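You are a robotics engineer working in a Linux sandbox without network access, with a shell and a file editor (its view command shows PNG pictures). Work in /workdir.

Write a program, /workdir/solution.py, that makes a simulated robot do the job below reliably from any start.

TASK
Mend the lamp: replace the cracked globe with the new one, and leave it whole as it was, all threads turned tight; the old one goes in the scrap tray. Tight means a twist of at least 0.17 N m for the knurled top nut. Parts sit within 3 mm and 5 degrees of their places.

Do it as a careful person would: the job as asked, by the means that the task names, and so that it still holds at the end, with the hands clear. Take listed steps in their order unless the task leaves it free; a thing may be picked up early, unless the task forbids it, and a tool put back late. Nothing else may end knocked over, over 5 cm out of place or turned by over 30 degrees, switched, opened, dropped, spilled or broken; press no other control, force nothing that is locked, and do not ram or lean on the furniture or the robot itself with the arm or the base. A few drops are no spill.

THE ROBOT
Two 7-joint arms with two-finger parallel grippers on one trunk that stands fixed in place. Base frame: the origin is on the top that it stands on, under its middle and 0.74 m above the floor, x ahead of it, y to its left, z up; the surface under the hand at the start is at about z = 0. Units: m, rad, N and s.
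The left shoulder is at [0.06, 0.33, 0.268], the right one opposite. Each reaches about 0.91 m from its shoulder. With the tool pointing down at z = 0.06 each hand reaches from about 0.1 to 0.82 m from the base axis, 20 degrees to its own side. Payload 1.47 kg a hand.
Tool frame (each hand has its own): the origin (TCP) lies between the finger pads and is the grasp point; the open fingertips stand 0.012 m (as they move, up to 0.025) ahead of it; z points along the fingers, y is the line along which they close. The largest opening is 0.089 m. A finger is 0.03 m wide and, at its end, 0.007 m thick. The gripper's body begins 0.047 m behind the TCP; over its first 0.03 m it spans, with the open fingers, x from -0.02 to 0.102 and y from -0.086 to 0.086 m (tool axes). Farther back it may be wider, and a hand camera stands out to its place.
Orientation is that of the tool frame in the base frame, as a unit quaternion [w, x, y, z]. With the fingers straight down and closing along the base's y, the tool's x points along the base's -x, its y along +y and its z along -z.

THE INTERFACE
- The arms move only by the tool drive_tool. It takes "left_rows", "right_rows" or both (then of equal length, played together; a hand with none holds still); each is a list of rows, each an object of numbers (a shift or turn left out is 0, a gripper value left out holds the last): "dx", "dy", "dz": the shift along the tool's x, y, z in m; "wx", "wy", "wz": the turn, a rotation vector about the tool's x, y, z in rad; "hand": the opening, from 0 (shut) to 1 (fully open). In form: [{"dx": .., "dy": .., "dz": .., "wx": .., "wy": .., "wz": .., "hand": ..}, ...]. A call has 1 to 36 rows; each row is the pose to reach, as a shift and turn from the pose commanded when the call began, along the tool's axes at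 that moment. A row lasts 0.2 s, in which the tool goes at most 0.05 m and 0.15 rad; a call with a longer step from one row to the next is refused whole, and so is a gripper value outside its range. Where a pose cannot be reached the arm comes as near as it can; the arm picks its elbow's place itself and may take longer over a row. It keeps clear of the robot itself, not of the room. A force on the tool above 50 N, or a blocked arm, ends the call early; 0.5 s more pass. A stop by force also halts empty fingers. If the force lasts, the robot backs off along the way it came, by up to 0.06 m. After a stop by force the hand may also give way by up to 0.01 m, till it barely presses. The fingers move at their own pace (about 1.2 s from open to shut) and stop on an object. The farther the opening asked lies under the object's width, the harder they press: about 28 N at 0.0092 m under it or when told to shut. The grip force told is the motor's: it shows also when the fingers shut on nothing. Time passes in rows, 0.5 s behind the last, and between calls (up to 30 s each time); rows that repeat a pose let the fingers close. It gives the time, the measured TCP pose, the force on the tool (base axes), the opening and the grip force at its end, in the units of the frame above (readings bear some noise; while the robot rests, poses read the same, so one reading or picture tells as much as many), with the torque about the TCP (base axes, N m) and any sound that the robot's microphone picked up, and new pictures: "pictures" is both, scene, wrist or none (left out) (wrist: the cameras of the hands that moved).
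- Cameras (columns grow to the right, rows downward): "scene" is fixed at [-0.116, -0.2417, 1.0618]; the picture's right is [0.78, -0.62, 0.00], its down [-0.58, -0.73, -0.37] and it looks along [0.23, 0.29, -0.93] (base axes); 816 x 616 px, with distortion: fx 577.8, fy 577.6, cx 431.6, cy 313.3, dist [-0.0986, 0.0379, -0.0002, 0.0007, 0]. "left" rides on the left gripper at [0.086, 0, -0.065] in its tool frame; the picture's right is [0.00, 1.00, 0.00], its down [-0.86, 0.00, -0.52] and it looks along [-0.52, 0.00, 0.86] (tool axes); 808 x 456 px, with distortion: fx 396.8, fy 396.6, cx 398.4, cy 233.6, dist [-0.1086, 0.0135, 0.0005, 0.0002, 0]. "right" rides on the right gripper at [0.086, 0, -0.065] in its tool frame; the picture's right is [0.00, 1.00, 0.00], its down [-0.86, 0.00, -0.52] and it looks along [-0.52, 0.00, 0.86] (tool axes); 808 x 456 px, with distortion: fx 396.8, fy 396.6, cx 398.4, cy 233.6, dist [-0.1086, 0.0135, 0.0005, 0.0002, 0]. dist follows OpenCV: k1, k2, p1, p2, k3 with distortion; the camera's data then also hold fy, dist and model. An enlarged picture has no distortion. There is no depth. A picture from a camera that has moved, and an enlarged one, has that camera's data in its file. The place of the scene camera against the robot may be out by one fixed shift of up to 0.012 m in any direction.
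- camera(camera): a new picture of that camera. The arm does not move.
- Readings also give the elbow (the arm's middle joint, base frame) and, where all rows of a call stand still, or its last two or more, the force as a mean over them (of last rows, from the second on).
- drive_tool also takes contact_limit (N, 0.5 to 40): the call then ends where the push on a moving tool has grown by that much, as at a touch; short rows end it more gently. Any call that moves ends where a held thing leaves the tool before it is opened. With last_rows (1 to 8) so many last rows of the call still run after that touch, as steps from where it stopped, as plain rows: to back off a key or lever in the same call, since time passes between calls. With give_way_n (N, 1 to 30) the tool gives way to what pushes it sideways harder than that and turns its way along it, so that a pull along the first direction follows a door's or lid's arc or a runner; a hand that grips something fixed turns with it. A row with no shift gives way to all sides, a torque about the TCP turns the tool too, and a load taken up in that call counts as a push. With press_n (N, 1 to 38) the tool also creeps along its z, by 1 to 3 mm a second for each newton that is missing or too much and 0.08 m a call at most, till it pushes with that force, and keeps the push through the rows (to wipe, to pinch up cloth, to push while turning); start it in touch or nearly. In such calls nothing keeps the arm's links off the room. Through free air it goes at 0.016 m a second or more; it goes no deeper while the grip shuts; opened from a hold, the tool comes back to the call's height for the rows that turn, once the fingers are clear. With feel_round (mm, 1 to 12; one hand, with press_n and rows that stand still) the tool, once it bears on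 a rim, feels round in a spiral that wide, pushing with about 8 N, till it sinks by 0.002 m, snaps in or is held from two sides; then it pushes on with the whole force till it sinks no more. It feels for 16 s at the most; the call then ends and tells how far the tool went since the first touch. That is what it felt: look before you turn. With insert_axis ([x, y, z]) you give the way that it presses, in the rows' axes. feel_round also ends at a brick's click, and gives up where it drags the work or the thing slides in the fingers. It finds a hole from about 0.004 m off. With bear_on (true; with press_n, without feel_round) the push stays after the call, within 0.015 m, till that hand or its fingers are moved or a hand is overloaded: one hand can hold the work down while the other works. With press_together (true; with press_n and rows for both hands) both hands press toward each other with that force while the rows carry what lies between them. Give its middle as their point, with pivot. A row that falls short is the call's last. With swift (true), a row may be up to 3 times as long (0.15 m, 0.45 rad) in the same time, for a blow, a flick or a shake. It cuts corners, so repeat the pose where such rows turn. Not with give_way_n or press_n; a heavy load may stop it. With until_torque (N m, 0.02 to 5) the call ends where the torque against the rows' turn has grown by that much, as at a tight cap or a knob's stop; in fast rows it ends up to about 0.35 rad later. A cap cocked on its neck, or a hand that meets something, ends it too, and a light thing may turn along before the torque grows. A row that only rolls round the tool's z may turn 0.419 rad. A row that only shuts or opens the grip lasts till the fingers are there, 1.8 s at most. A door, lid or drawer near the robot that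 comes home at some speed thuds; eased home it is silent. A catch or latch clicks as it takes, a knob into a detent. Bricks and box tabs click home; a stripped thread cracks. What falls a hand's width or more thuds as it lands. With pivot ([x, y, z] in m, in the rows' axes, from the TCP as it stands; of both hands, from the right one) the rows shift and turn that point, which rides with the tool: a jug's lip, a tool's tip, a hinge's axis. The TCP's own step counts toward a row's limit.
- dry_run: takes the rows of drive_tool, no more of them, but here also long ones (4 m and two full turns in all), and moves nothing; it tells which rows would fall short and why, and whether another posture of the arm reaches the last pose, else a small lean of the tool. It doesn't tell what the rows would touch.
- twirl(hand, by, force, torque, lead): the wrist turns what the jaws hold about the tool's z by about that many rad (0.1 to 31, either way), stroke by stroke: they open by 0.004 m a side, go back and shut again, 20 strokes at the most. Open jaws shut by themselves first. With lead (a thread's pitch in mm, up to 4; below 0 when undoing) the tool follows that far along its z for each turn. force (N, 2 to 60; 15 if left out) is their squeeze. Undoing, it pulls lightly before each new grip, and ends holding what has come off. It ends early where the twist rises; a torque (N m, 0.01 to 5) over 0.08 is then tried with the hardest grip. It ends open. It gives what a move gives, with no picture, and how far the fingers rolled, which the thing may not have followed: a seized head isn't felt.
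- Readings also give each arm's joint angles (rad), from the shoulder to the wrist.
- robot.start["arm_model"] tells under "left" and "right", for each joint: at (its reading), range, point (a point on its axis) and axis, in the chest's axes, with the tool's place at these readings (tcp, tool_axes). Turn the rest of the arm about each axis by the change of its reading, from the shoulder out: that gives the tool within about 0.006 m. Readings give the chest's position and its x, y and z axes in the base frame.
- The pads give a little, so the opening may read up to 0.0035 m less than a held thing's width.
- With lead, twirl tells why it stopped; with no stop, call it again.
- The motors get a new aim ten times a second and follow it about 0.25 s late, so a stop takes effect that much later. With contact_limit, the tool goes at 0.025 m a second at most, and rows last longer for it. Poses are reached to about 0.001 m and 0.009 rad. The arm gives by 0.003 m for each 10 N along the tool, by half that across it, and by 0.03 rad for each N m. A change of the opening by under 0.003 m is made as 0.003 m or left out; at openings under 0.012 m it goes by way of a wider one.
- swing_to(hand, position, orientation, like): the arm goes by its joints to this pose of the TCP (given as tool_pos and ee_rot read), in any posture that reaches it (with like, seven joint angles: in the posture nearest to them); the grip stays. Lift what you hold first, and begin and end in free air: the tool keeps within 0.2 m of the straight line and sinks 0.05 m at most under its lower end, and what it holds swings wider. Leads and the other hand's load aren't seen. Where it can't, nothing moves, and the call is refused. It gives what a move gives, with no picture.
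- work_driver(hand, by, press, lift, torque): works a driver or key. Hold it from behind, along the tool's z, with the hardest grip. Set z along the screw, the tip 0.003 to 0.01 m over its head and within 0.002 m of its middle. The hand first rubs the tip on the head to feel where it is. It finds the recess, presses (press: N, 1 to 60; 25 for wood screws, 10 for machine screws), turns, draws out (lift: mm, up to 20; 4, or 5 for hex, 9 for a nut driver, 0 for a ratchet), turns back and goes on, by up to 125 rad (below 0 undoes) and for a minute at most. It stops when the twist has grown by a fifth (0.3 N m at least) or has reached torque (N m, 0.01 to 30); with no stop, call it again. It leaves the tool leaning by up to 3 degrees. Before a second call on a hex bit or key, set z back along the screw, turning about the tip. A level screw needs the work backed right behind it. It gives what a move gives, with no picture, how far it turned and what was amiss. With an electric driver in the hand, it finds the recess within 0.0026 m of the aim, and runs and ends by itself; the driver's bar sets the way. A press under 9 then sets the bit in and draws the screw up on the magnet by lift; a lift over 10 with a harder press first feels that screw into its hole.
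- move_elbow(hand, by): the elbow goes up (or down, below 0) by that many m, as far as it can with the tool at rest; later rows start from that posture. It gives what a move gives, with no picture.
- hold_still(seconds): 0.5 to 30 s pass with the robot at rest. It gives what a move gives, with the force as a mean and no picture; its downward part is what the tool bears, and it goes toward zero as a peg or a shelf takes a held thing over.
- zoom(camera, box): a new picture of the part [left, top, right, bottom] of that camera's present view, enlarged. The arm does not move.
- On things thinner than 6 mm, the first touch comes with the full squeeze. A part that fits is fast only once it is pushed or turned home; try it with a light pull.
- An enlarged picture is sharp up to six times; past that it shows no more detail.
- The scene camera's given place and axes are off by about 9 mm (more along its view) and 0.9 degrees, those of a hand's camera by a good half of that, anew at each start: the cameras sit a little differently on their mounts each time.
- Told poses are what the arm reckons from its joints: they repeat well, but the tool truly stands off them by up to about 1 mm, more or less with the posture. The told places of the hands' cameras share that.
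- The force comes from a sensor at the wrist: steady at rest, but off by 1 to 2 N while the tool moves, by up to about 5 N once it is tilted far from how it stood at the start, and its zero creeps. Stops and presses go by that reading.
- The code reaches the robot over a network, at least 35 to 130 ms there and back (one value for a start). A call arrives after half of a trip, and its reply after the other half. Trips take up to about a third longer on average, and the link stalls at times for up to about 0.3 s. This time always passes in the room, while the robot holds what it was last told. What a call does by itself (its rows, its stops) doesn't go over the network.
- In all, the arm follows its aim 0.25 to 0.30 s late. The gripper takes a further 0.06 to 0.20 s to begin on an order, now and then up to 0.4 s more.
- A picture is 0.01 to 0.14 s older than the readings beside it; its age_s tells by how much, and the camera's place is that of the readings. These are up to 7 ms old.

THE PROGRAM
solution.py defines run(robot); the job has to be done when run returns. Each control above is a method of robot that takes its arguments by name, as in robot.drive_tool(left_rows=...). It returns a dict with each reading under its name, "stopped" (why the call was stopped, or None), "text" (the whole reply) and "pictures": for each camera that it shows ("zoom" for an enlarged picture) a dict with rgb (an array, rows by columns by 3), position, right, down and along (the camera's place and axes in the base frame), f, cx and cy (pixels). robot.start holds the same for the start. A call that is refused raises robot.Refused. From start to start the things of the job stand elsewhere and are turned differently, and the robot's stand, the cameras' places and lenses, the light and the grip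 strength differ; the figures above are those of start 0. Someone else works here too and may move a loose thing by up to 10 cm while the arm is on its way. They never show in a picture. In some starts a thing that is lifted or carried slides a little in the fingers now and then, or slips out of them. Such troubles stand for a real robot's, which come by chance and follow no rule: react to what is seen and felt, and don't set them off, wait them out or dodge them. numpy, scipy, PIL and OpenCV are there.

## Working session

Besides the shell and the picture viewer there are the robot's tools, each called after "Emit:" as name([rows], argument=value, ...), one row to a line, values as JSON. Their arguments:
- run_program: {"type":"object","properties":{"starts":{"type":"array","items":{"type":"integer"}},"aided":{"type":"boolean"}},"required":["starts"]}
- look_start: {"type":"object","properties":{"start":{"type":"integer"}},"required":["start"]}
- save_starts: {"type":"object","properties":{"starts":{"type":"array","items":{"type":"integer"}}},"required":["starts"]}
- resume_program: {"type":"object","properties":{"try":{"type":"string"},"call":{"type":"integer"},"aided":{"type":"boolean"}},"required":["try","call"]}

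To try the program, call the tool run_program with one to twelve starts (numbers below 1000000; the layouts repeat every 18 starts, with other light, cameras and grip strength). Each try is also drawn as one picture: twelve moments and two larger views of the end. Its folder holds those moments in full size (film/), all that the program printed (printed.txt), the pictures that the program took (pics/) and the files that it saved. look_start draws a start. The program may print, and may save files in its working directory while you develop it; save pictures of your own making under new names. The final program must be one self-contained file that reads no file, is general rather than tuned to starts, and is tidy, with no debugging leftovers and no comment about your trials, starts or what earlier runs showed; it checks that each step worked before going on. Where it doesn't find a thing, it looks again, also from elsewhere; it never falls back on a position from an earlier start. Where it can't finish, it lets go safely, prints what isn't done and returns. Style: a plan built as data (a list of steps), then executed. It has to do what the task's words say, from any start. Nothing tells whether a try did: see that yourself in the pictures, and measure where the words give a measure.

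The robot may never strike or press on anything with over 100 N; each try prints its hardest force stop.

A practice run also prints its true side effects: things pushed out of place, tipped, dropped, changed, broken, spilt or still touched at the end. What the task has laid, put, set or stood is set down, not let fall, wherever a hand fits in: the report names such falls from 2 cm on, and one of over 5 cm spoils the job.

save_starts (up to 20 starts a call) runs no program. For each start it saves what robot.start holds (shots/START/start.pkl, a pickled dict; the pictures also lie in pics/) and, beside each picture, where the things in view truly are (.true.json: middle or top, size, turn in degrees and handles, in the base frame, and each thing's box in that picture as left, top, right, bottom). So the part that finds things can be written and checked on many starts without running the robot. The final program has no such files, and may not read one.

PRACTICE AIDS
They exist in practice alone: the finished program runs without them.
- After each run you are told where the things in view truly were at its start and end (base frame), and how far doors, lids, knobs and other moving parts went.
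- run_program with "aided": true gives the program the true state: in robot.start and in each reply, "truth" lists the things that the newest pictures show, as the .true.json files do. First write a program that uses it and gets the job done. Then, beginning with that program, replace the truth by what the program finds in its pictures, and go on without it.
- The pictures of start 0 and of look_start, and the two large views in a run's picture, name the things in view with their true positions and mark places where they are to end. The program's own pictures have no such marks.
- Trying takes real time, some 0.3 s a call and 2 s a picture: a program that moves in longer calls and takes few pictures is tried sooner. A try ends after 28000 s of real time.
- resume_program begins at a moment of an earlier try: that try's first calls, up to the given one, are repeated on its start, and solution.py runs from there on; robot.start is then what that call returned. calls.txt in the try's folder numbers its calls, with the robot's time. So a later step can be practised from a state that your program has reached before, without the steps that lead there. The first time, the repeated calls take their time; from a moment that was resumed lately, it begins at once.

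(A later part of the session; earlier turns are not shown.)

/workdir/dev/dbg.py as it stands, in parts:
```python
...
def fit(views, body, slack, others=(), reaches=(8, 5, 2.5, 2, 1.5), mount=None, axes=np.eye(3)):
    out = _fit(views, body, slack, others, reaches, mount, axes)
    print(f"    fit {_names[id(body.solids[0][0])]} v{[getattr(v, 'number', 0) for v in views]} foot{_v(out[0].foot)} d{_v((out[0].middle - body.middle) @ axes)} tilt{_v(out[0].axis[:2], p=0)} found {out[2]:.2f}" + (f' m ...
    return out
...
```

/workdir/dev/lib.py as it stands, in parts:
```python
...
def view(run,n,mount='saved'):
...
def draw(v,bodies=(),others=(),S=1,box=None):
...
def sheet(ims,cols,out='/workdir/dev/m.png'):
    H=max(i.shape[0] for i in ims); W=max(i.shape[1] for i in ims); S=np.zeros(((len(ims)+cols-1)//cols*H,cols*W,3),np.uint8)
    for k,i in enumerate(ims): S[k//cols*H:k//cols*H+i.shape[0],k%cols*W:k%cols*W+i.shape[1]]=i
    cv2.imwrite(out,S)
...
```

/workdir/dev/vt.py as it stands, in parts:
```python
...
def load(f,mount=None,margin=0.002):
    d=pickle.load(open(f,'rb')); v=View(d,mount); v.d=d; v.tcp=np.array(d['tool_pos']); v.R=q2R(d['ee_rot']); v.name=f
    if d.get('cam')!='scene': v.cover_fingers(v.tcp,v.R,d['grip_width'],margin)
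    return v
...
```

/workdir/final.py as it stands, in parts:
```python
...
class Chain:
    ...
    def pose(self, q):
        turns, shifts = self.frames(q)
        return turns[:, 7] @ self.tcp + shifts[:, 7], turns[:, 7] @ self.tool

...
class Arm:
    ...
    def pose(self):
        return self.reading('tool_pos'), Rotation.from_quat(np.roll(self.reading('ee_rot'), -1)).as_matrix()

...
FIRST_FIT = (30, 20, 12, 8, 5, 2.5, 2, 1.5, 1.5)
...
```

```bash
cd /workdir; ls runs; sed 's/ q\[[^]]*\]//' runs/014*/printed.txt | cut -c1-220 | head -230
```

```text
002_start1
003_start2
004_start2
005_start2
006_start2
007_start2
008_start2
009_start2
010_start2
011_start2
013_start2
014_start2
==== step 0 find the lamp, the scrap tray and the new globe at call 0
 hunt lamp 
    search lamp v[0, 1, 2] 0.75: 0.67[447 -207] 0.28[231 -393] 0.13[147 -405]
 hunt tray 
    search Tray v[0, 1, 2] 0.75: 0.66[585 -429] 0.48[621 -429] 0.44[597 -441]
 hunt new globe 
    search new v[0, 1, 2] 0.75: 0.79[411 -3] 0.24[561 -423] 0.16[153 -555]
 travel right cost 1.5 roll -4.0
  #1 t7 r swing  p[446.8 -207.9 340.3] e[-0.2 -0.9 0.3] r[-0 0 -3] w88.8 F[0.4 0.4 -0.5] T0.01
  #2 camera {'camera': 'right'}
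    search lamp v[3] 0.15: 0.64[445 -202] 0.11[496 -347]
 calibrate right lamp 
  #3 t12 r rows17 wz-2.10  p[445.2 -202.7 283.3] e[-0.3 -0.2 0.3] r[2 0 -2] w88.8 F[0.2 0.3 -0.3] T0.00
  #4 camera {'camera': 'right'}
  #5 t17 r rows22 wz-2.80  p[445.4 -202.4 283.1] e[-0.1 0.1 0.1] r[2 -0 2] w88.8 F[0.4 0.2 -0.4] T0.00
  #6 camera {'camera': 'right'}
  #7 t18 r rows2 wz0.00  p[445.3 -202.7 340.5] e[-0.2 -0.2 0.5] r[2 -2 -2] w88.8 F[0.0 0.2 -0.5] T0.00
    fit lamp v[3, 4, 5] foot[438.1 -198.5 -0.0] d[-7.4 4.0 -0.0] tilt[0 0] found 0.94 mount[9.9 1.6 -11.6 -4.2 -2.1 -2.2]
find the lamp, the scrap tray and the new globe: the camera is now set
 recover 
  #8 camera {'camera': 'scene'}
    search lamp v[6] 0.06: 0.69[431 -191] 0.11[371 -143]
    search Tray v[0, 1, 2, 3, 4, 5, 6] 0.09: 0.66[592 -434] 0.64[589 -436] 0.52[595 -434]
    search new v[0, 1, 2, 3, 4, 5, 6] 0.09: 0.87[403 2]
==== step 1 unscrew the top nut and set it aside at call 8
 take right cost 4.0 roll -4.0 top nut
 travel right cost 4.0 roll -4.0
  #9 t25 l swing  p[291.1 172.0 550.1] e[0.1 -0.0 0.1] r[-2 2 -5] w88.8 F[0.1 -0.3 0.2] T0.00
  #10 t30 r swing  p[438.6 -199.1 340.2] e[0.5 -0.6 0.2] r[-1 3 1] w88.8 F[-0.3 0.2 -0.4] T0.00
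  #11 camera {'camera': 'right'}
    fit lamp v[7] foot[438.0 -198.3 -0.0] d[-0.0 0.2 -0.0] tilt[0 0] found 0.95
  #12 t31 r rows2 wz-0.00  p[437.9 -198.5 272.7] e[-0.1 -0.2 -0.3] r[-0 -0 1] w45.2 F[-0.2 0.4 -0.4] T0.00
  #13 camera {'camera': 'right'}
    fit lamp v[8] foot[437.8 -198.1 -0.0] d[-0.2 0.2 -0.0] tilt[0 0] found 0.93
  #14 t33 r rows7 wz0.00 {'contact': 5} p[437.9 -198.4 240.7] e[0.1 -0.3 -0.1] r[2 -1 1] w45.2 F[-0.3 0.3 0.0] T0.00
 unscrew right cost 4.0 roll -4.0
  #15 t35 r rows1 wz0.00  p[438.2 -198.1 240.6] e[0.4 -0.0 -0.2] r[-1 -2 1] w24.4 F[1.7 1.6 0.0] T-0.01
  #16 t38 r rows15 wz-0.60 {'press_n': 8} p[438.3 -198.0 240.6] e[0.5 0.1 -0.2] r[1 -4 -3] w24.4 F[-0.7 -0.1 8.1] T-0.03
  #17 t42 r rows13 wz-3.40 {'press_n': 5} p[438.1 -198.0 241.0] e[-0.2 0.0 0.4] r[3 4 2] w24.4 F[-1.5 0.4 4.0] T-0.02
  #18 t43 r rows1 wz0.00  p[438.0 -198.0 240.9] e[-0.1 0.0 -0.1] r[-0 0 -2] w34.5 F[-0.3 0.4 -0.3] T0.01
  #19 t46 r rows11 wz4.00  p[438.1 -198.4 239.1] e[0.0 -0.4 -1.9] r[-3 2 2] w34.5 F[0.2 0.4 -0.3] T0.00
  #20 t47 r rows1 wz-0.00  p[438.1 -198.4 238.8] e[0.3 -0.3 -2.6] r[1 2 2] w34.5 F[0.1 0.6 -0.1] T0.00
  #21 t48 r rows1 wz0.00  p[438.1 -198.1 239.0] e[0.3 -0.0 -2.4] r[-0 0 2] w24.1 F[2.2 0.8 -0.3] T0.00
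  #22 t52 r rows15 wz-4.00 {'press_n': 5} p[438.3 -197.8 239.6] e[0.5 0.3 -1.8] r[2 -4 -0] w23.1 F[1.2 -0.2 4.7] T-0.02
  #23 t54 r rows1 wz0.00  p[438.2 -197.8 239.6] e[-0.1 0.0 0.0] r[0 0 0] w34.5 F[0.1 0.2 -0.4] T0.00
  #24 t57 r rows11 wz4.00  p[437.4 -197.6 237.3] e[-0.9 0.2 -2.3] r[0 3 -5] w34.5 F[-1.0 1.8 5.1] T0.01
  #25 t58 r rows1 wz-0.00  p[437.0 -198.9 237.7] e[-0.8 -0.8 -4.4] r[-0 0 -0] w34.5 F[0.0 0.5 -0.7] T0.01
  #26 t59 r rows1 wz0.00  p[438.0 -198.3 239.2] e[0.2 -0.2 -2.9] r[-2 1 2] w23.7 F[2.0 1.9 0.6] T0.02
  #27 t63 r rows15 wz-4.00 {'press_n': 5} p[438.1 -198.0 239.7] e[0.3 0.1 -2.4] r[-0 0 -0] w23.1 F[0.5 2.0 4.2] T-0.02
  #28 t64 r rows1 wz0.00  p[438.1 -197.9 239.7] e[0.0 0.1 0.0] r[0 0 0] w34.5 F[0.1 0.2 -0.4] T0.00
  #29 t67 r rows11 wz4.00  p[437.1 -198.0 237.4] e[-1.0 0.0 -2.3] r[-8 2 -8] w34.5 F[-0.9 0.8 3.2] T0.01
  #30 t68 r rows1 wz0.00  p[436.5 -198.3 238.4] e[-1.3 -0.2 -4.3] r[-9 5 -2] w34.5 F[-0.1 0.5 -0.3] T-0.01
  #31 t70 r rows1 wz0.00  p[437.7 -197.9 239.2] e[-0.1 0.2 -3.5] r[-7 -1 -0] w24.1 F[2.3 1.7 -0.6] T0.02 <nut [438 -198 226] y107 t0>
  #32 t73 r rows15 wz-4.00 {'press_n': 5} p[437.9 -198.2 239.5] e[0.1 -0.1 -3.2] r[-2 -2 -0] w23.1 F[-1.0 -0.4 6.1] T-0.02
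  #33 t75 r rows1 wz0.00  p[437.9 -198.3 239.5] e[0.0 -0.1 0.0] r[2 -0 0] w35.2 F[-0.1 0.3 -0.2] T0.00
  #34 t78 r rows11 wz4.00  p[436.7 -197.9 237.5] e[-1.2 0.3 -2.0] r[-6 4 -2] w35.2 F[-0.7 0.6 3.2] T0.01
  #35 t78 r rows1 wz0.00  p[436.8 -198.3 239.3] e[-1.0 -0.2 -4.0] r[1 6 -0] w35.2 F[0.2 -0.1 -0.1] T0.00
  #36 t80 r rows1 wz0.00  p[437.4 -197.9 239.5] e[-0.4 0.2 -3.8] r[0 4 -0] w23.7 F[2.1 1.5 -0.6] T0.02
  #37 t84 r rows15 wz-4.00 {'press_n': 5} p[437.9 -198.0 239.9] e[0.1 0.1 -3.4] r[0 0 0] w23.1 F[-0.5 0.1 5.8] T-0.03
  #38 t85 r rows1 wz0.00  p[437.9 -198.1 239.9] e[0.0 -0.1 0.0] r[0 0 0] w35.2 F[-0.2 0.5 -0.5] T0.00
  #39 t88 r rows11 wz4.00  p[436.5 -197.7 237.3] e[-1.4 0.3 -2.6] r[3 5 -5] w35.6 F[-0.8 1.6 2.8] T0.01
  #40 t89 r rows1 wz0.00  p[436.1 -199.0 240.1] e[-1.7 -0.9 -3.9] r[1 6 2] w35.2 F[0.0 0.3 -0.4] T0.00
  #41 t90 r rows1 wz0.00  p[437.0 -198.1 240.0] e[-0.8 -0.0 -4.0] r[3 5 2] w23.7 F[1.2 2.4 -0.6] T0.03 <shade [438 -200 179] y93 t0> <cowl [437 -200 207] y-72 t0>
  #42 t94 r rows15 wz-4.00 {'press_n': 5} p[438.0 -198.5 240.4] e[0.2 -0.4 -3.6] r[0 0 0] w23.1 F[2.0 0.8 5.0] T-0.03
  #43 t95 r rows1 wz0.00  p[437.9 -198.5 240.4] e[-0.1 0.0 0.0] r[0 0 0] w35.2 F[-0.1 0.1 -0.5] T0.00
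  #44 t98 r rows11 wz4.00  p[436.4 -198.1 237.4] e[-1.6 0.4 -3.0] r[1 6 -5] w35.2 F[-0.8 0.9 2.4] T0.02
  #45 t99 r rows1 wz0.00  p[435.9 -198.3 240.2] e[-1.9 -0.2 -4.4] r[0 9 4] w35.2 F[-0.1 0.5 -0.5] T0.00
  #46 t100 r rows1 wz0.00  p[436.8 -198.2 241.6] e[-1.0 -0.1 -3.0] r[1 6 2] w23.1 F[2.4 1.4 -0.6] T0.00 <nut [437 -199 228] y58 t0>
  #47 t104 r rows15 wz-4.00 {'press_n': 5} p[438.1 -198.5 241.9] e[0.3 -0.4 -2.7] r[2 -6 -2] w23.1 F[2.1 1.0 5.5] T-0.02
  #48 t106 r rows1 wz0.00  p[438.1 -198.6 241.8] e[0.0 -0.1 -0.1] r[0 0 0] w34.5 F[0.0 0.7 -0.4] T0.00
  #49 t109 r rows11 wz4.00  p[436.4 -197.9 238.5] e[-1.7 0.6 -3.4] r[-3 12 4] w34.5 F[0.4 0.2 -0.4] T0.00
  #50 t110 r rows1 wz0.00  p[436.1 -197.2 241.3] e[-1.7 0.9 -4.0] r[-1 14 6] w34.5 F[0.1 0.5 -0.6] T0.00
  #51 t111 r rows1 wz0.00  p[436.7 -197.1 241.3] e[-1.1 1.0 -4.0] r[1 11 6] w23.1 F[2.7 1.0 -0.5] T0.03
  #52 t114 r rows15 wz-4.00 {'press_n': 5} p[439.0 -198.5 242.0] e[1.2 -0.4 -3.3] r[-4 0 -2] w23.1 F[3.8 -1.1 4.4] T-0.02
  #53 t116 r rows1 wz0.00  p[439.1 -198.6 241.9] e[0.1 -0.1 -0.1] r[0 0 0] w35.2 F[0.1 0.4 -0.3] T0.00
  #54 t119 r rows11 wz4.00  p[436.2 -198.0 238.0] e[-2.8 0.5 -4.0] r[1 15 2] w35.2 F[0.1 0.3 -0.5] T0.00
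  #55 t120 r rows1 wz-0.00  p[435.6 -197.9 242.1] e[-2.2 0.2 -3.8] r[-3 15 8] w35.2 F[0.2 0.4 -0.4] T0.00
  #56 t121 r rows1 wz0.00  p[435.8 -196.9 242.4] e[-2.0 1.2 -3.5] r[1 11 8] w23.1 F[1.8 2.1 -0.6] T0.03
  #57 t125 r rows15 wz-4.00 {'press_n': 5} p[437.4 -197.2 243.4] e[-0.4 0.9 -2.5] r[4 2 4] w23.1 F[3.6 1.1 6.0] T-0.03 <shade [435 -198 179] y88 t1> <cowl [435 -198 208] y-180 t1> <nut [435 -197 230] y16 t1> <old [436 -1
  #58 t127 r rows10 wz0.00 {'contact': 7} p[435.2 -197.8 242.7] e[-2.2 -0.6 -9.7] r[-5 8 4] w23.1 F[1.3 1.4 -2.1] T0.01 STOP stopped in row 10 (right hand): the force on the tool changed by as much as was asked; the comm
  #59 t128 r rows1 wz0.00  p[435.2 -197.8 242.7] e[0.0 0.0 -0.7] r[0 0 0] w23.1 F[1.2 1.2 -3.0] T0.01
  #60 t130 r rows1 wz0.00  p[435.1 -197.5 243.6] e[-0.1 0.3 0.2] r[0 2 -0] w35.2 F[0.1 0.4 -0.5] T0.00
  #61 t132 r rows11 wz4.00  p[435.1 -197.0 243.8] e[-0.1 0.8 0.4] r[3 1 -4] w35.2 F[0.0 0.3 -0.4] T0.00
  #62 t133 r rows1 wz-0.00  p[437.0 -197.4 246.8] e[-0.8 0.7 0.3] r[1 2 -2] w35.2 F[0.0 0.5 -0.4] T-0.01
  #63 t135 r rows1 wz0.00  p[437.2 -198.0 246.9] e[-0.6 0.1 0.4] r[-2 5 0] w23.1 F[-2.8 -0.9 0.7] T0.00 <shade [435 -197 179] y88 t1> <cowl [436 -197 208] y-180 t1> <nut [436 -196 230] y13 t1> <old [435 -197 135] y135 t1
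  #64 t138 r rows15 wz-4.00 {'press_n': 5} p[437.3 -198.0 247.9] e[-0.5 0.1 1.4] r[-4 6 -8] w23.1 F[-4.3 -0.4 6.9] T-0.02 <shade [439 -200 180] y92 t1> <cowl [440 -200 208] y-176 t1> <nut [440 -199 231] y-119 t0> <old [4
  #65 t141 r rows10 wz0.00 {'contact': 7} p[437.5 -198.1 253.1] e[0.2 -0.1 -3.8] r[0 0 2] w23.1 F[0.0 0.5 -1.1] T0.00 <shade [435 -201 179] y93 t0> <cowl [435 -200 207] y-176 t0> <nut [440 -199 236] y-119 t0> <old [435 -
  #66 t142 r rows4 wz0.00 {'contact': 7} p[437.3 -197.6 268.5] e[0.0 0.4 -3.9] r[0 0 2] w23.1 F[0.3 0.3 -1.0] T0.00 <nut [440 -198 252] y-119 t0>
  #67 t144 r rows3 wz0.00  p[436.6 -198.0 336.1] e[-0.7 0.0 -3.9] r[0 0 2] w23.1 F[0.0 0.3 -1.0] T0.00 <nut [439 -198 319] y-119 t0>
 set_aside right
 travel right cost 2.1 roll 0.0
  #68 t146 r swing  p[305.7 -61.2 339.9] e[0.7 -1.2 -0.1] r[-2 -2 -4] w23.1 F[0.0 0.7 -0.9] T0.00 <nut [309 -61 323] y-105 t0>
  #69 camera {'camera': 'right'}
    fit nut v[9] foot[307.8 -60.9 314.6] d[-1.9 -0.0 -1.5] tilt[-7 -3] found 0.46
  #70 t149 r rows8 wz-0.00  p[303.1 -60.2 50.6] e[0.1 0.1 0.3] r[-2 -2 -4] w23.1 F[-0.1 0.2 -1.2] T-0.01 <nut [306 -60 34] y-105 t0>
  #71 t150 r rows4 wz0.00 {'contact': 5} p[303.4 -60.1 30.4] e[0.4 0.2 0.1] r[-2 -2 -4] w23.1 F[0.2 0.7 -0.7] T0.00 <nut [306 -60 14] y-105 t0>
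  #72 t152 r rows5 wz-0.00 {'contact': 4} p[302.9 -60.4 26.5] e[-0.1 -0.1 6.2] r[-2 -2 -4] w23.1 F[-0.2 0.5 0.3] T-0.01 STOP stopped in row 4 (right hand): the force on the tool changed by as much as was asked; the comma
  #73 t153 r rows1 wz0.00  p[302.9 -60.4 26.5] e[0.0 0.0 0.0] r[0 0 0] w44.5 F[-0.1 0.7 -0.3] T-0.01
  #74 t155 r rows8 wz0.00  p[303.9 -61.3 339.6] e[1.0 -0.9 -0.4] r[2 -2 2] w44.5 F[0.1 0.3 -0.6] T-0.01
==== step 2 set the cowl aside at call 74
 take right cost 0.6 roll 0.0 cowl
 travel right cost 0.6 roll 0.0
  #75 t158 r swing  p[437.2 -197.1 339.6] e[-0.6 1.0 -0.4] r[-4 -1 -1] w44.5 F[-0.2 0.5 -0.4] T0.00 like[0.42 -0.27 -0.07 1.99 -0.02 1.41 -2.40]
  #76 camera {'camera': 'right'}
    fit lamp v[10] foot[434.9 -201.4 -0.0] d[-2.9 -3.3 -0.0] tilt[-0 0] found 0.86
  #77 t160 r rows3 wz0.00  p[435.2 -199.9 253.6] e[0.3 1.5 -0.4] r[-4 -1 -1] w73.6 F[0.0 0.0 -0.4] T0.00
  #78 camera {'camera': 'right'}
    fit lamp v[11] foot[435.1 -201.2 -0.0] d[0.2 0.1 -0.0] tilt[-0 0] found 0.77
    fit cowl v[11] foot[434.8 -200.8 200.0] d[-0.3 0.5 0.0] tilt[-0 0] found 0.76
  #79 t163 r rows7 wz0.00 {'contact': 5} p[435.1 -200.9 223.8] e[0.3 -0.1 -0.2] r[-4 -1 -1] w73.6 F[0.1 0.5 -0.3] T0.00
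  #80 t165 r rows1 wz0.00  p[435.0 -201.1 224.1] e[0.2 -0.3 0.1] r[-4 -1 -1] w53.2 F[0.1 0.6 -0.2] T-0.01
  #81 t167 r rows6 wz0.00 {'contact': 7} p[434.8 -201.5 254.1] e[-0.0 -0.7 0.6] r[-4 -1 -1] w53.2 F[0.0 0.2 -1.0] T0.00 <cowl [435 -201 237] y-175 t0>
  #82 t168 r rows3 wz-0.00  p[434.7 -200.7 340.2] e[-0.1 0.1 0.2] r[-4 1 -1] w53.2 F[0.0 0.2 -0.9] T0.00 <cowl [434 -201 323] y-175 t0>
 set_aside right
 travel right cost 1.7 roll 0.0
  #83 t171 l swing  p[51.4 50.4 549.7] e[-0.4 0.2 -0.3] r[4 -1 0] w88.8 F[0.1 -0.4 0.2] T-0.01
  #84 t174 r swing  p[289.9 45.3 340.4] e[-0.1 0.3 0.4] r[-5 -2 -1] w53.2 F[-0.1 0.3 -1.1] T0.00 like[0.86 -0.13 0.15 1.86 0.02 1.41 -1.27] <cowl [290 45 323] y157 t0>
  #85 camera {'camera': 'right'}
    fit cowl v[12] foot[289.1 45.3 317.6] d[0.6 -0.6 -1.2] tilt[-3 1] found 0.68
  #86 t176 r rows8 wz0.00  p[290.9 45.2 48.1] e[0.0 0.3 0.3] r[-2 1 -1] w53.2 F[0.1 0.4 -0.7] T-0.01 <cowl [291 46 31] y157 t0>
  #87 t177 r rows4 wz-0.00 {'contact': 5} p[291.0 45.2 27.7] e[0.1 0.3 -0.1] r[-2 1 -1] w53.2 F[0.2 0.5 -0.9] T0.00 <cowl [291 46 11] y157 t0>
  #88 t179 r rows5 wz0.00 {'contact': 4} p[291.1 45.7 24.2] e[0.2 0.8 6.4] r[-2 1 -1] w53.2 F[0.0 0.3 0.2] T0.00 STOP stopped in row 4 (right hand): the force on the tool changed by as much as was asked; the commanded po
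  #89 t180 r rows1 wz0.00  p[291.2 44.8 24.2] e[0.1 -0.9 0.0] r[0 0 0] w74.4 F[-0.3 0.4 -0.6] T0.01
  #90 t182 r rows8 wz0.00  p[290.9 43.8 340.3] e[-0.2 -1.9 0.3] r[3 1 -0] w74.4 F[-0.3 0.2 -0.3] T-0.01
==== step 3 set the shade aside at call 90
 take right cost 0.8 roll 0.0 shade
 travel right cost 0.8 roll 0.0
  #91 t184 r swing  p[434.9 -201.8 339.9] e[-0.2 -0.6 -0.1] r[3 1 0] w74.4 F[0.1 0.7 -0.5] T0.00
  #92 camera {'camera': 'right'}
    fit lamp v[13] foot[435.0 -201.7 -0.0] d[-0.1 -0.5 -0.0] tilt[-0 0] found 0.89
  #93 t186 r rows3 wz0.00  p[434.6 -202.2 240.7] e[-0.4 -0.5 0.7] r[-0 -0 0] w68.4 F[0.2 0.6 -0.3] T0.00
  #94 camera {'camera': 'right'}
    fit lamp v[14] foot[434.6 -201.6 -0.0] d[-0.3 0.1 -0.0] tilt[-0 0] found 0.88
    fit shade v[14] foot[434.6 -201.6 157.0] d[-0.0 -0.0 -0.0] tilt[0 0] found 0.92
  #95 t188 r rows7 wz0.00 {'contact': 5} p[434.8 -201.9 209.8] e[0.2 -0.3 0.1] r[-0 -0 0] w68.4 F[0.2 0.3 -0.3] T0.00
  #96 t190 r rows1 wz0.00  p[434.8 -201.9 210.0] e[0.2 -0.3 0.3] r[-0 -0 0] w43.9 F[-0.2 0.3 -0.2] T0.00
  #97 t192 r rows7 wz0.00 {'contact': 7} p[434.5 -201.4 243.0] e[-0.1 0.2 0.3] r[2 -1 0] w43.9 F[0.0 0.4 -1.4] T0.00 <shade [434 -201 212] y93 t0>
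  #98 t193 r rows4 wz0.00  p[434.1 -201.9 339.9] e[-0.5 -0.3 -0.1] r[-0 -0 0] w43.9 F[-0.1 0.7 -1.4] T0.00 <shade [434 -201 308] y93 t0>
 set_aside right
 travel right cost 1.3 roll 0.0
  #99 t195 l swing  p[-4.1 57.8 549.4] e[-0.4 0.4 -0.6] r[3 -4 4] w88.8 F[-0.2 -0.2 0.4] T-0.01
  #100 t196 r swing  p[154.4 120.7 340.5] e[-0.6 0.7 0.5] r[-4 -1 3] w43.9 F[-0.1 0.3 -1.3] T0.00 like[0.98 -0.07 0.36 1.79 0.02 1.42 -1.33] <shade [154 121 309] y133 t0>
  #101 camera {'camera': 'right'}
    fit shade v[15] foot[154.0 120.0 287.3] d[0.2 -0.6 0.5] tilt[-1 5] found 0.99
  #102 t198 r rows7 wz0.00  p[155.4 120.9 79.3] e[-0.0 0.4 1.1] r[2 1 1] w43.9 F[0.1 1.0 -1.4] T0.00 <shade [155 122 48] y133 t0>
  #103 t200 r rows4 wz0.00 {'contact': 5} p[155.6 120.6 58.0] e[0.2 0.1 -0.2] r[0 2 1] w43.9 F[0.0 0.6 -1.3] T0.00 <shade [155 121 26] y133 t0>
  #104 t201 r rows5 wz-0.00 {'contact': 4} p[155.6 120.6 53.0] e[0.2 0.1 4.8] r[0 2 1] w43.9 F[0.4 0.1 0.3] T0.01 STOP stopped in row 5 (right hand): the force on the tool changed by as much as was asked; the commanded p
  #105 t203 r rows1 wz0.00  p[155.5 120.6 53.0] e[-0.1 0.0 0.0] r[0 0 0] w68.4 F[0.2 0.3 -0.6] T0.00
  #106 t205 r rows8 wz0.00  p[155.1 119.9 339.7] e[-0.5 -0.7 -0.3] r[2 -0 -0] w68.4 F[-0.2 0.5 -0.9] T0.00
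==== step 4 put the cracked globe in the scrap tray at call 106
 take right cost 1.2 roll 0.0 cracked globe
 travel right cost 1.2 roll 0.0
  #107 t207 l swing  p[-3.7 57.7 549.5] e[-0.0 0.3 -0.5] r[4 -2 5] w88.8 F[0.0 -0.3 0.4] T-0.01 like[1.80 -0.36 0.00 1.42 0.00 2.09 -2.30]
  #108 t208 r swing  p[435.0 -202.6 340.1] e[0.4 -1.0 0.1] r[2 3 -2] w68.4 F[-0.3 0.7 -0.6] T0.00
  #109 camera {'camera': 'right'}
    fit lamp v[16] foot[434.8 -201.3 -0.0] d[0.2 0.3 0.0] tilt[0 0] found 0.84
  #110 t210 r rows4 wz0.00  p[435.0 -201.1 214.1] e[0.2 0.2 0.1] r[-1 3 -0] w88.8 F[-0.1 0.3 -0.3] T0.00
  #111 camera {'camera': 'right'}
    fit lamp v[17] foot[434.7 -201.5 -0.0] d[-0.2 -0.2 0.0] tilt[-0 0] found 0.69
    fit old v[17] foot[434.0 -201.5 94.0] d[-0.7 -0.1 0.0] tilt[-0 0] found 0.76
  #112 t212 r rows7 wz-0.00 {'contact': 5} p[433.8 -201.3 182.0] e[-0.2 0.2 0.0] r[-2 1 -0] w88.8 F[-0.2 0.4 -0.4] T0.00
  #113 t214 r rows1 wz0.00  p[433.9 -201.2 182.2] e[-0.1 0.3 0.2] r[-2 1 -0] w58.0 F[0.1 0.5 -0.1] T0.00
  #114 t216 r rows3 wz-0.00 {'contact': 7} p[433.9 -201.3 196.7] e[-0.1 0.2 0.7] r[-2 1 -0] w58.0 F[0.0 0.5 -1.1] T0.00 <old [434 -201 149] y139 t0>
  #115 t217 r rows5 wz-0.00  p[433.3 -201.7 339.6] e[-0.7 -0.2 -0.4] r[-1 3 -0] w58.0 F[-0.3 0.5 -1.2] T0.00 <old [433 -201 292] y139 t0>
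 travel right cost 2.0 roll 0.0
  #116 t220 r swing  p[592.2 -432.0 340.5] e[-0.3 1.5 0.5] r[-0 -0 1] w58.0 F[0.0 0.4 -1.1] T-0.01 <old [593 -432 293] y83 t1>
 put_in_tray right
  #117 camera {'camera': 'right'}
    fit old v[18] foot[591.7 -432.9 249.9] d[-1.6 -0.1 2.6] tilt[-8 -9] found 0.59
    search Tray v[18] 0.15: 0.68[585 -429] 0.62[582 -429] 0.50[585 -435]
  #118 t223 r rows5 wz-0.00  p[585.7 -427.7 145.0] e[-0.2 0.0 0.4] r[-0 -0 1] w58.0 F[-0.2 0.3 -1.5] T0.00 <old [586 -428 97] y83 t1>
  #119 t225 r rows9 wz-0.00 {'contact': 5} p[585.8 -427.4 99.7] e[-0.1 0.3 0.1] r[-0 -0 1] w58.0 F[-0.4 0.4 -1.0] T0.00 <old [586 -427 52] y83 t1>
  #120 t227 r rows5 wz0.00 {'contact': 4} p[587.1 -428.0 92.0] e[1.2 -0.3 2.4] r[2 1 1] w58.0 F[-0.8 0.3 2.4] T0.01 <old [588 -428 44] y83 t0>
put the cracked globe in the scrap tray: the cracked globe does not come to stand where it should
 recover 
  #121 t229 r rows7 wz0.00  p[585.7 -428.1 339.5] e[-0.2 -0.4 -0.5] r[-0 4 1] w58.0 F[-0.5 0.8 -1.8] T0.00 <old [586 -428 291] y83 t0>
 travel right cost 0.6 roll 0.0
  #122 t230 r swing  p[585.2 -429.2 340.0] e[0.2 -0.2 0.0] r[-0 -0 1] w58.0 F[0.1 0.5 -1.3] T0.00
 put_in_tray right
  #123 camera {'camera': 'right'}
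    fit old v[19] foot[584.3 -430.8 248.7] d[-0.7 -0.0 0.7] tilt[-8 -8] found 0.64
    search Tray v[19] 0.15: 0.68[586 -428] 0.62[586 -428] 0.49[584 -440]
  #124 t232 r rows5 wz0.00  p[588.1 -426.1 145.5] e[0.3 -0.5 0.2] r[-2 -1 1] w58.0 F[-0.1 0.6 -0.9] T0.00 <old [589 -426 98] y83 t1>
  #125 t234 r rows9 wz0.00 {'contact': 5} p[587.9 -425.9 100.2] e[0.1 -0.3 -0.1] r[-0 -0 1] w58.0 F[-0.1 0.3 -1.2] T0.00 <old [588 -426 52] y83 t1>
  #126 t236 r rows5 wz-0.00 {'contact': 4} p[588.3 -426.2 92.1] e[0.5 -0.6 1.8] r[2 1 1] w58.0 F[-0.7 0.4 1.8] T0.01 <old [589 -426 44] y83 t0>
put the cracked globe in the scrap tray: the cracked globe does not come to stand where it should
 recover 
  #127 t238 r rows7 wz-0.00  p[587.1 -425.2 339.5] e[-0.7 0.4 -0.5] r[-1 2 1] w58.0 F[-0.3 0.5 -1.7] T0.00 <old [588 -425 292] y83 t0>
 travel right cost 0.6 roll 0.0
  #128 t239 r swing  p[586.6 -427.3 340.1] e[0.1 0.2 0.1] r[-0 -0 -2] w58.0 F[0.1 0.4 -1.3] T0.00 <old [587 -427 292] y83 t1>
 put_in_tray right
  #129 camera {'camera': 'right'}
    fit old v[20] foot[585.7 -428.8 248.8] d[0.1 -0.0 -0.0] tilt[-9 -8] found 0.64
    search Tray v[20] 0.15: 0.68[585 -429] 0.62[585 -429] 0.49[585 -438]
  #130 t241 r rows5 wz0.00  p[586.3 -427.0 145.5] e[0.1 0.2 0.2] r[-0 -0 -2] w58.0 F[-0.2 0.6 -1.4] T0.00 <old [587 -427 98] y83 t1>
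  #131 t244 r rows9 wz0.00 {'contact': 5} p[586.6 -426.9 100.5] e[0.4 0.3 0.2] r[-0 -0 -2] w58.0 F[-0.2 0.4 -1.0] T0.00 <old [587 -427 53] y83 t0>
  #132 t245 r rows5 wz0.00 {'contact': 4} p[587.1 -427.5 92.2] e[0.9 -0.3 1.9] r[2 1 -2] w58.0 F[-0.2 0.3 1.9] T0.00 <old [588 -427 44] y83 t0>
put the cracked globe in the scrap tray: the cracked globe does not come to stand where it should
 recover 
  #133 t248 r rows7 wz-0.00  p[586.1 -427.2 339.1] e[-0.1 0.0 -0.9] r[-0 4 -0] w58.0 F[-0.5 0.6 -1.7] T0.00 <old [587 -427 291] y83 t0>
 travel right cost 0.5 roll 0.0
  #134 t248 r swing  p[585.5 -429.3 339.8] e[0.5 -0.3 -0.2] r[-0 -0 1] w58.0 F[-0.1 0.9 -1.6] T0.00 <old [586 -429 292] y83 t1>
 put_in_tray right
  #135 camera {'camera': 'right'}
    fit old v[21] foot[584.6 -430.8 248.9] d[-0.0 -0.1 -0.4] tilt[-10 -8] found 0.63
    search Tray v[21] 0.15: 0.68[586 -428] 0.62[586 -428] 0.49[584 -440]
  #136 t251 r rows5 wz0.00  p[587.9 -425.6 144.9] e[0.1 0.1 -0.0] r[-0 -0 1] w58.0 F[-0.2 0.2 -1.5] T0.00 <old [588 -425 97] y83 t1>
  #137 t253 r rows9 wz0.00 {'contact': 5} p[587.9 -425.6 100.0] e[0.1 0.1 0.1] r[2 1 1] w58.0 F[-0.4 0.4 -1.2] T0.00 <old [588 -426 52] y83 t0>
  #138 t255 r rows5 wz-0.00 {'contact': 4} p[588.8 -425.9 92.0] e[1.0 -0.2 2.1] r[2 1 1] w58.0 F[-0.4 0.8 2.3] T0.01 <old [590 -426 44] y83 t0>
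put the cracked globe in the scrap tray: the cracked globe does not come to stand where it should
 recover 
  #139 t257 r rows7 wz-0.00  p[587.4 -426.1 339.6] e[-0.4 -0.4 -0.4] r[1 3 1] w58.0 F[-0.7 0.8 -2.0] T0.00 <old [588 -426 292] y83 t0>
 travel right cost 0.6 roll 0.0
  #140 t258 r swing  p[586.6 -427.2 340.0] e[0.1 0.3 0.0] r[-0 -0 -2] w58.0 F[-0.3 0.7 -1.6] T0.00
 put_in_tray right
  #141 camera {'camera': 'right'}
    fit old v[22] foot[585.7 -428.7 248.9] d[-0.1 0.0 0.1] tilt[-11 -8] found 0.63
    search Tray v[22] 0.15: 0.68[585 -429] 0.62[585 -429] 0.49[585 -438]
  #142 t260 r rows5 wz0.00  p[586.4 -427.0 145.1] e[0.1 0.2 0.0] r[-0 -0 -2] w58.0 F[-0.6 0.3 -1.5] T0.00 <old [587 -427 97] y83 t1>
  #143 t263 r rows9 wz0.00 {'contact': 5} p[586.1 -427.6 100.3] e[-0.2 -0.4 0.2] r[2 1 -2] w58.0 F[-0.2 0.4 -1.4] T0.00 <old [587 -428 52] y83 t0>
  #144 t264 r rows5 wz0.00 {'contact': 4} p[587.0 -427.2 92.1] e[0.7 -0.0 2.0] r[2 1 -2] w58.0 F[-0.2 0.3 1.4] T0.01 <old [588 -427 44] y83 t0>
put the cracked globe in the scrap tray: the cracked globe does not come to stand where it should
 recover 
  #145 t267 r rows7 wz-0.00  p[586.1 -427.5 339.4] e[-0.2 -0.3 -0.6] r[-1 2 -2] w58.0 F[-0.4 0.4 -1.2] T0.00 <old [586 -428 292] y83 t0>
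 travel right cost 0.6 roll 0.0
  #146 t268 r swing  p[585.2 -428.8 340.8] e[0.2 0.2 0.8] r[-0 -0 1] w58.0 F[-0.1 0.5 -1.1] T-0.01
 put_in_tray right
  #147 camera {'camera': 'right'}
    fit old v[23] foot[584.4 -430.2 249.4] d[0.2 0.0 0.3] tilt[-11 -7] found 0.63
    search Tray v[23] 0.15: 0.68[586 -428] 0.62[584 -430] 0.49[584 -440]
```

```bash
cd /workdir; cat shots/2/*scene*.true.json 2>/dev/null | head -150; ls shots/2 shots/2/* | head -30; ls runs/014*/ | head -80
```

```text
shots/2/start.pkl

shots/2:
pics
start.pkl

shots/2/pics:
000_left.json
000_left.png
000_left.true.json
000_right.json
000_right.png
000_right.true.json
000_scene.json
000_scene.png
000_scene.true.json
calls.txt
film
film.png
pics
printed.txt
solution.py
state_1_call8.pkl
state_2_call74.pkl
state_3_call90.pkl
state_4_call106.pkl
view_000.pkl
view_001.pkl
view_002.pkl
view_003.pkl
view_004.pkl
view_005.pkl
view_006.pkl
view_007.pkl
view_008.pkl
view_009.pkl
view_010.pkl
view_011.pkl
view_012.pkl
view_013.pkl
view_014.pkl
view_015.pkl
view_016.pkl
view_017.pkl
view_018.pkl
view_019.pkl
view_020.pkl
view_021.pkl
view_022.pkl
view_023.pkl
view_024.pkl
view_025.pkl
```

```bash
cd /workdir; grep -h -o "stopped in row.*" runs/0*/printed.txt runs/0*/calls.txt | cut -c1-400 | sed 's/[0-9]\+/N/g' | sort | uniq -c | sort -rn | head -20; python3 -c "
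import json
d=json.load(open('shots/2/pics/000_scene.true.json'))
print(json.dumps(d)[:3000])"; sed -n 1,12p runs/014*/calls.txt | cut -c1-300
```

```text
      8 stopped in row N (right hand):
      5 stopped in row N (right hand): the force on the tool changed by as much as was asked; the commanded pose now lies on the row's line, as far along as the tool got
      3 stopped in row N (right hand)
      1 stopped in row N (right hand): the force on the tool passed its limit at N N (the readings are from after the stop); the commanded pose is now the measured one
      1 stopped in row N (right hand): the force on the tool changed by as much as was asked; the commanded pose now lies on the row's line, as far along as t <shade [N N N] yN tN>
      1 stopped in row N (right hand): the force on the tool changed by as much as was asked; the commanded pose now lies on the row's line, as far along as t <nut [N -N N] y-N tN>
      1 stopped in row N (right hand): the force on the tool changed by as much as was asked; the commanded pose now lies on the row's line, as far along as t <cowl [N N N] yN tN>
      1 stopped in row N (right hand): the force on the tool changed by as much as was asked; the commanded pose now lies on the row's line, as far along as  <shade [N -N N] yN tN> <cowl [N -N N] y-N tN> <nut [N -N N] yN tN> <old [N -N N] yN tN> <tank [N -N N] yN tN>
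      1 stopped in row N (right hand): the arm was blocked (forearm on something outside); the commanded pose is now the measured one']
      1 stopped in row N (right hand): the arm was blocked (forearm on something outside); the commanded pose is now the measured one
      1 stopped in row N (right hand): []
{"time_s": 0.0, "things": [{"name": "new globe", "centre": [0.407, 0.001, 0.04], "size": [0.058, 0.058, 0.08], "yaw": 32.0, "tilt": 0, "foot_top_z": [0.0, 0.08], "box": [535, 227, 583, 283]}, {"name": "lamp shade", "centre": [0.438, -0.198, 0.179], "size": [0.118, 0.118, 0.043], "yaw": 135.0, "tilt": 0, "foot_top_z": [0.157, 0.2], "box": [376, 205, 467, 290]}, {"name": "vent cowl", "centre": [0.438, -0.198, 0.207], "size": [0.054, 0.051, 0.014], "yaw": 135.0, "tilt": 0, "foot_top_z": [0.2, 0.214], "box": [399, 213, 443, 256]}, {"name": "knurled top nut", "centre": [0.438, -0.198, 0.224], "size": [0.025, 0.025, 0.019], "yaw": 135.0, "tilt": 0, "foot_top_z": [0.214, 0.233], "box": [410, 218, 431, 240]}, {"name": "cracked globe", "centre": [0.438, -0.198, 0.134], "size": [0.058, 0.058, 0.08], "yaw": 135.0, "tilt": 0, "foot_top_z": [0.094, 0.174]}, {"name": "scrap tray", "top": [0.587, -0.428, 0.004], "size": [0.16, 0.12], "yaw": 137.0}, {"name": "lamp leaflet", "centre": [0.31, -0.516, 0.133], "size": [0.42, 0.193, 0.265], "yaw": 133.0, "tilt": 0, "foot_top_z": [0.0, 0.265], "box": [1, -7, 364, 335]}, {"name": "lamp tank", "centre": [0.438, -0.198, 0.112], "size": [0.12, 0.12, 0.224], "yaw": 135.0, "tilt": 0, "foot_top_z": [0.0, 0.224], "box": [382, 266, 464, 321]}, {"name": "scrap tray", "centre": [0.587, -0.428, 0.02], "size": [0.17, 0.13, 0.04], "yaw": 137.0, "tilt": 0, "foot_top_z": [0.0, 0.04], "box": [187, 304, 335, 450]}]}
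1 7.0 s swing_to
2 7.0 s camera
3 12.1 s drive_tool
4 12.2 s camera
5 17.4 s drive_tool
6 17.4 s camera
7 18.5 s drive_tool
8 19.6 s camera
9 24.6 s swing_to
10 29.7 s swing_to
11 29.8 s camera
12 31.1 s drive_tool
```

```bash
cd /workdir; grep -h -o "torque against[^']*\|the torque[^']*" runs/0*/printed.txt | cut -c1-300 | sed 's/[0-9]\+/N/g' | sort | uniq -c | sort -rn | head -5
cat > dev/a.py <<'E'
exec(open('/workdir/dev/lib.py').read())
ims=[]
for n in (12,15,18,9):
    v=view('014',n); b=fit([v],v.held,[0.003, 0.0005, 0.0001, 0.001, 0.001, 0], (), FIRST_FIT[1:], axes=v.pose[1]); print(n,(b[0].middle-v.held.middle)@v.pose[1],b[2]); ims.append(draw(v,[b[0]],S=3,box=(290,200,570,480)))
sheet(ims,2)
E
python3 dev/a.py
```

```text
12 [-0.0004 -0.0004 -0.    ] 0.38636363636363635
15 [ 0.0006 -0.0005  0.    ] 0.7815126050420168
18 [-0.0006 -0.0001 -0.    ] 0.6632653061224489
9 [-0.0031  0.     -0.    ] 0.5641025641025641
```

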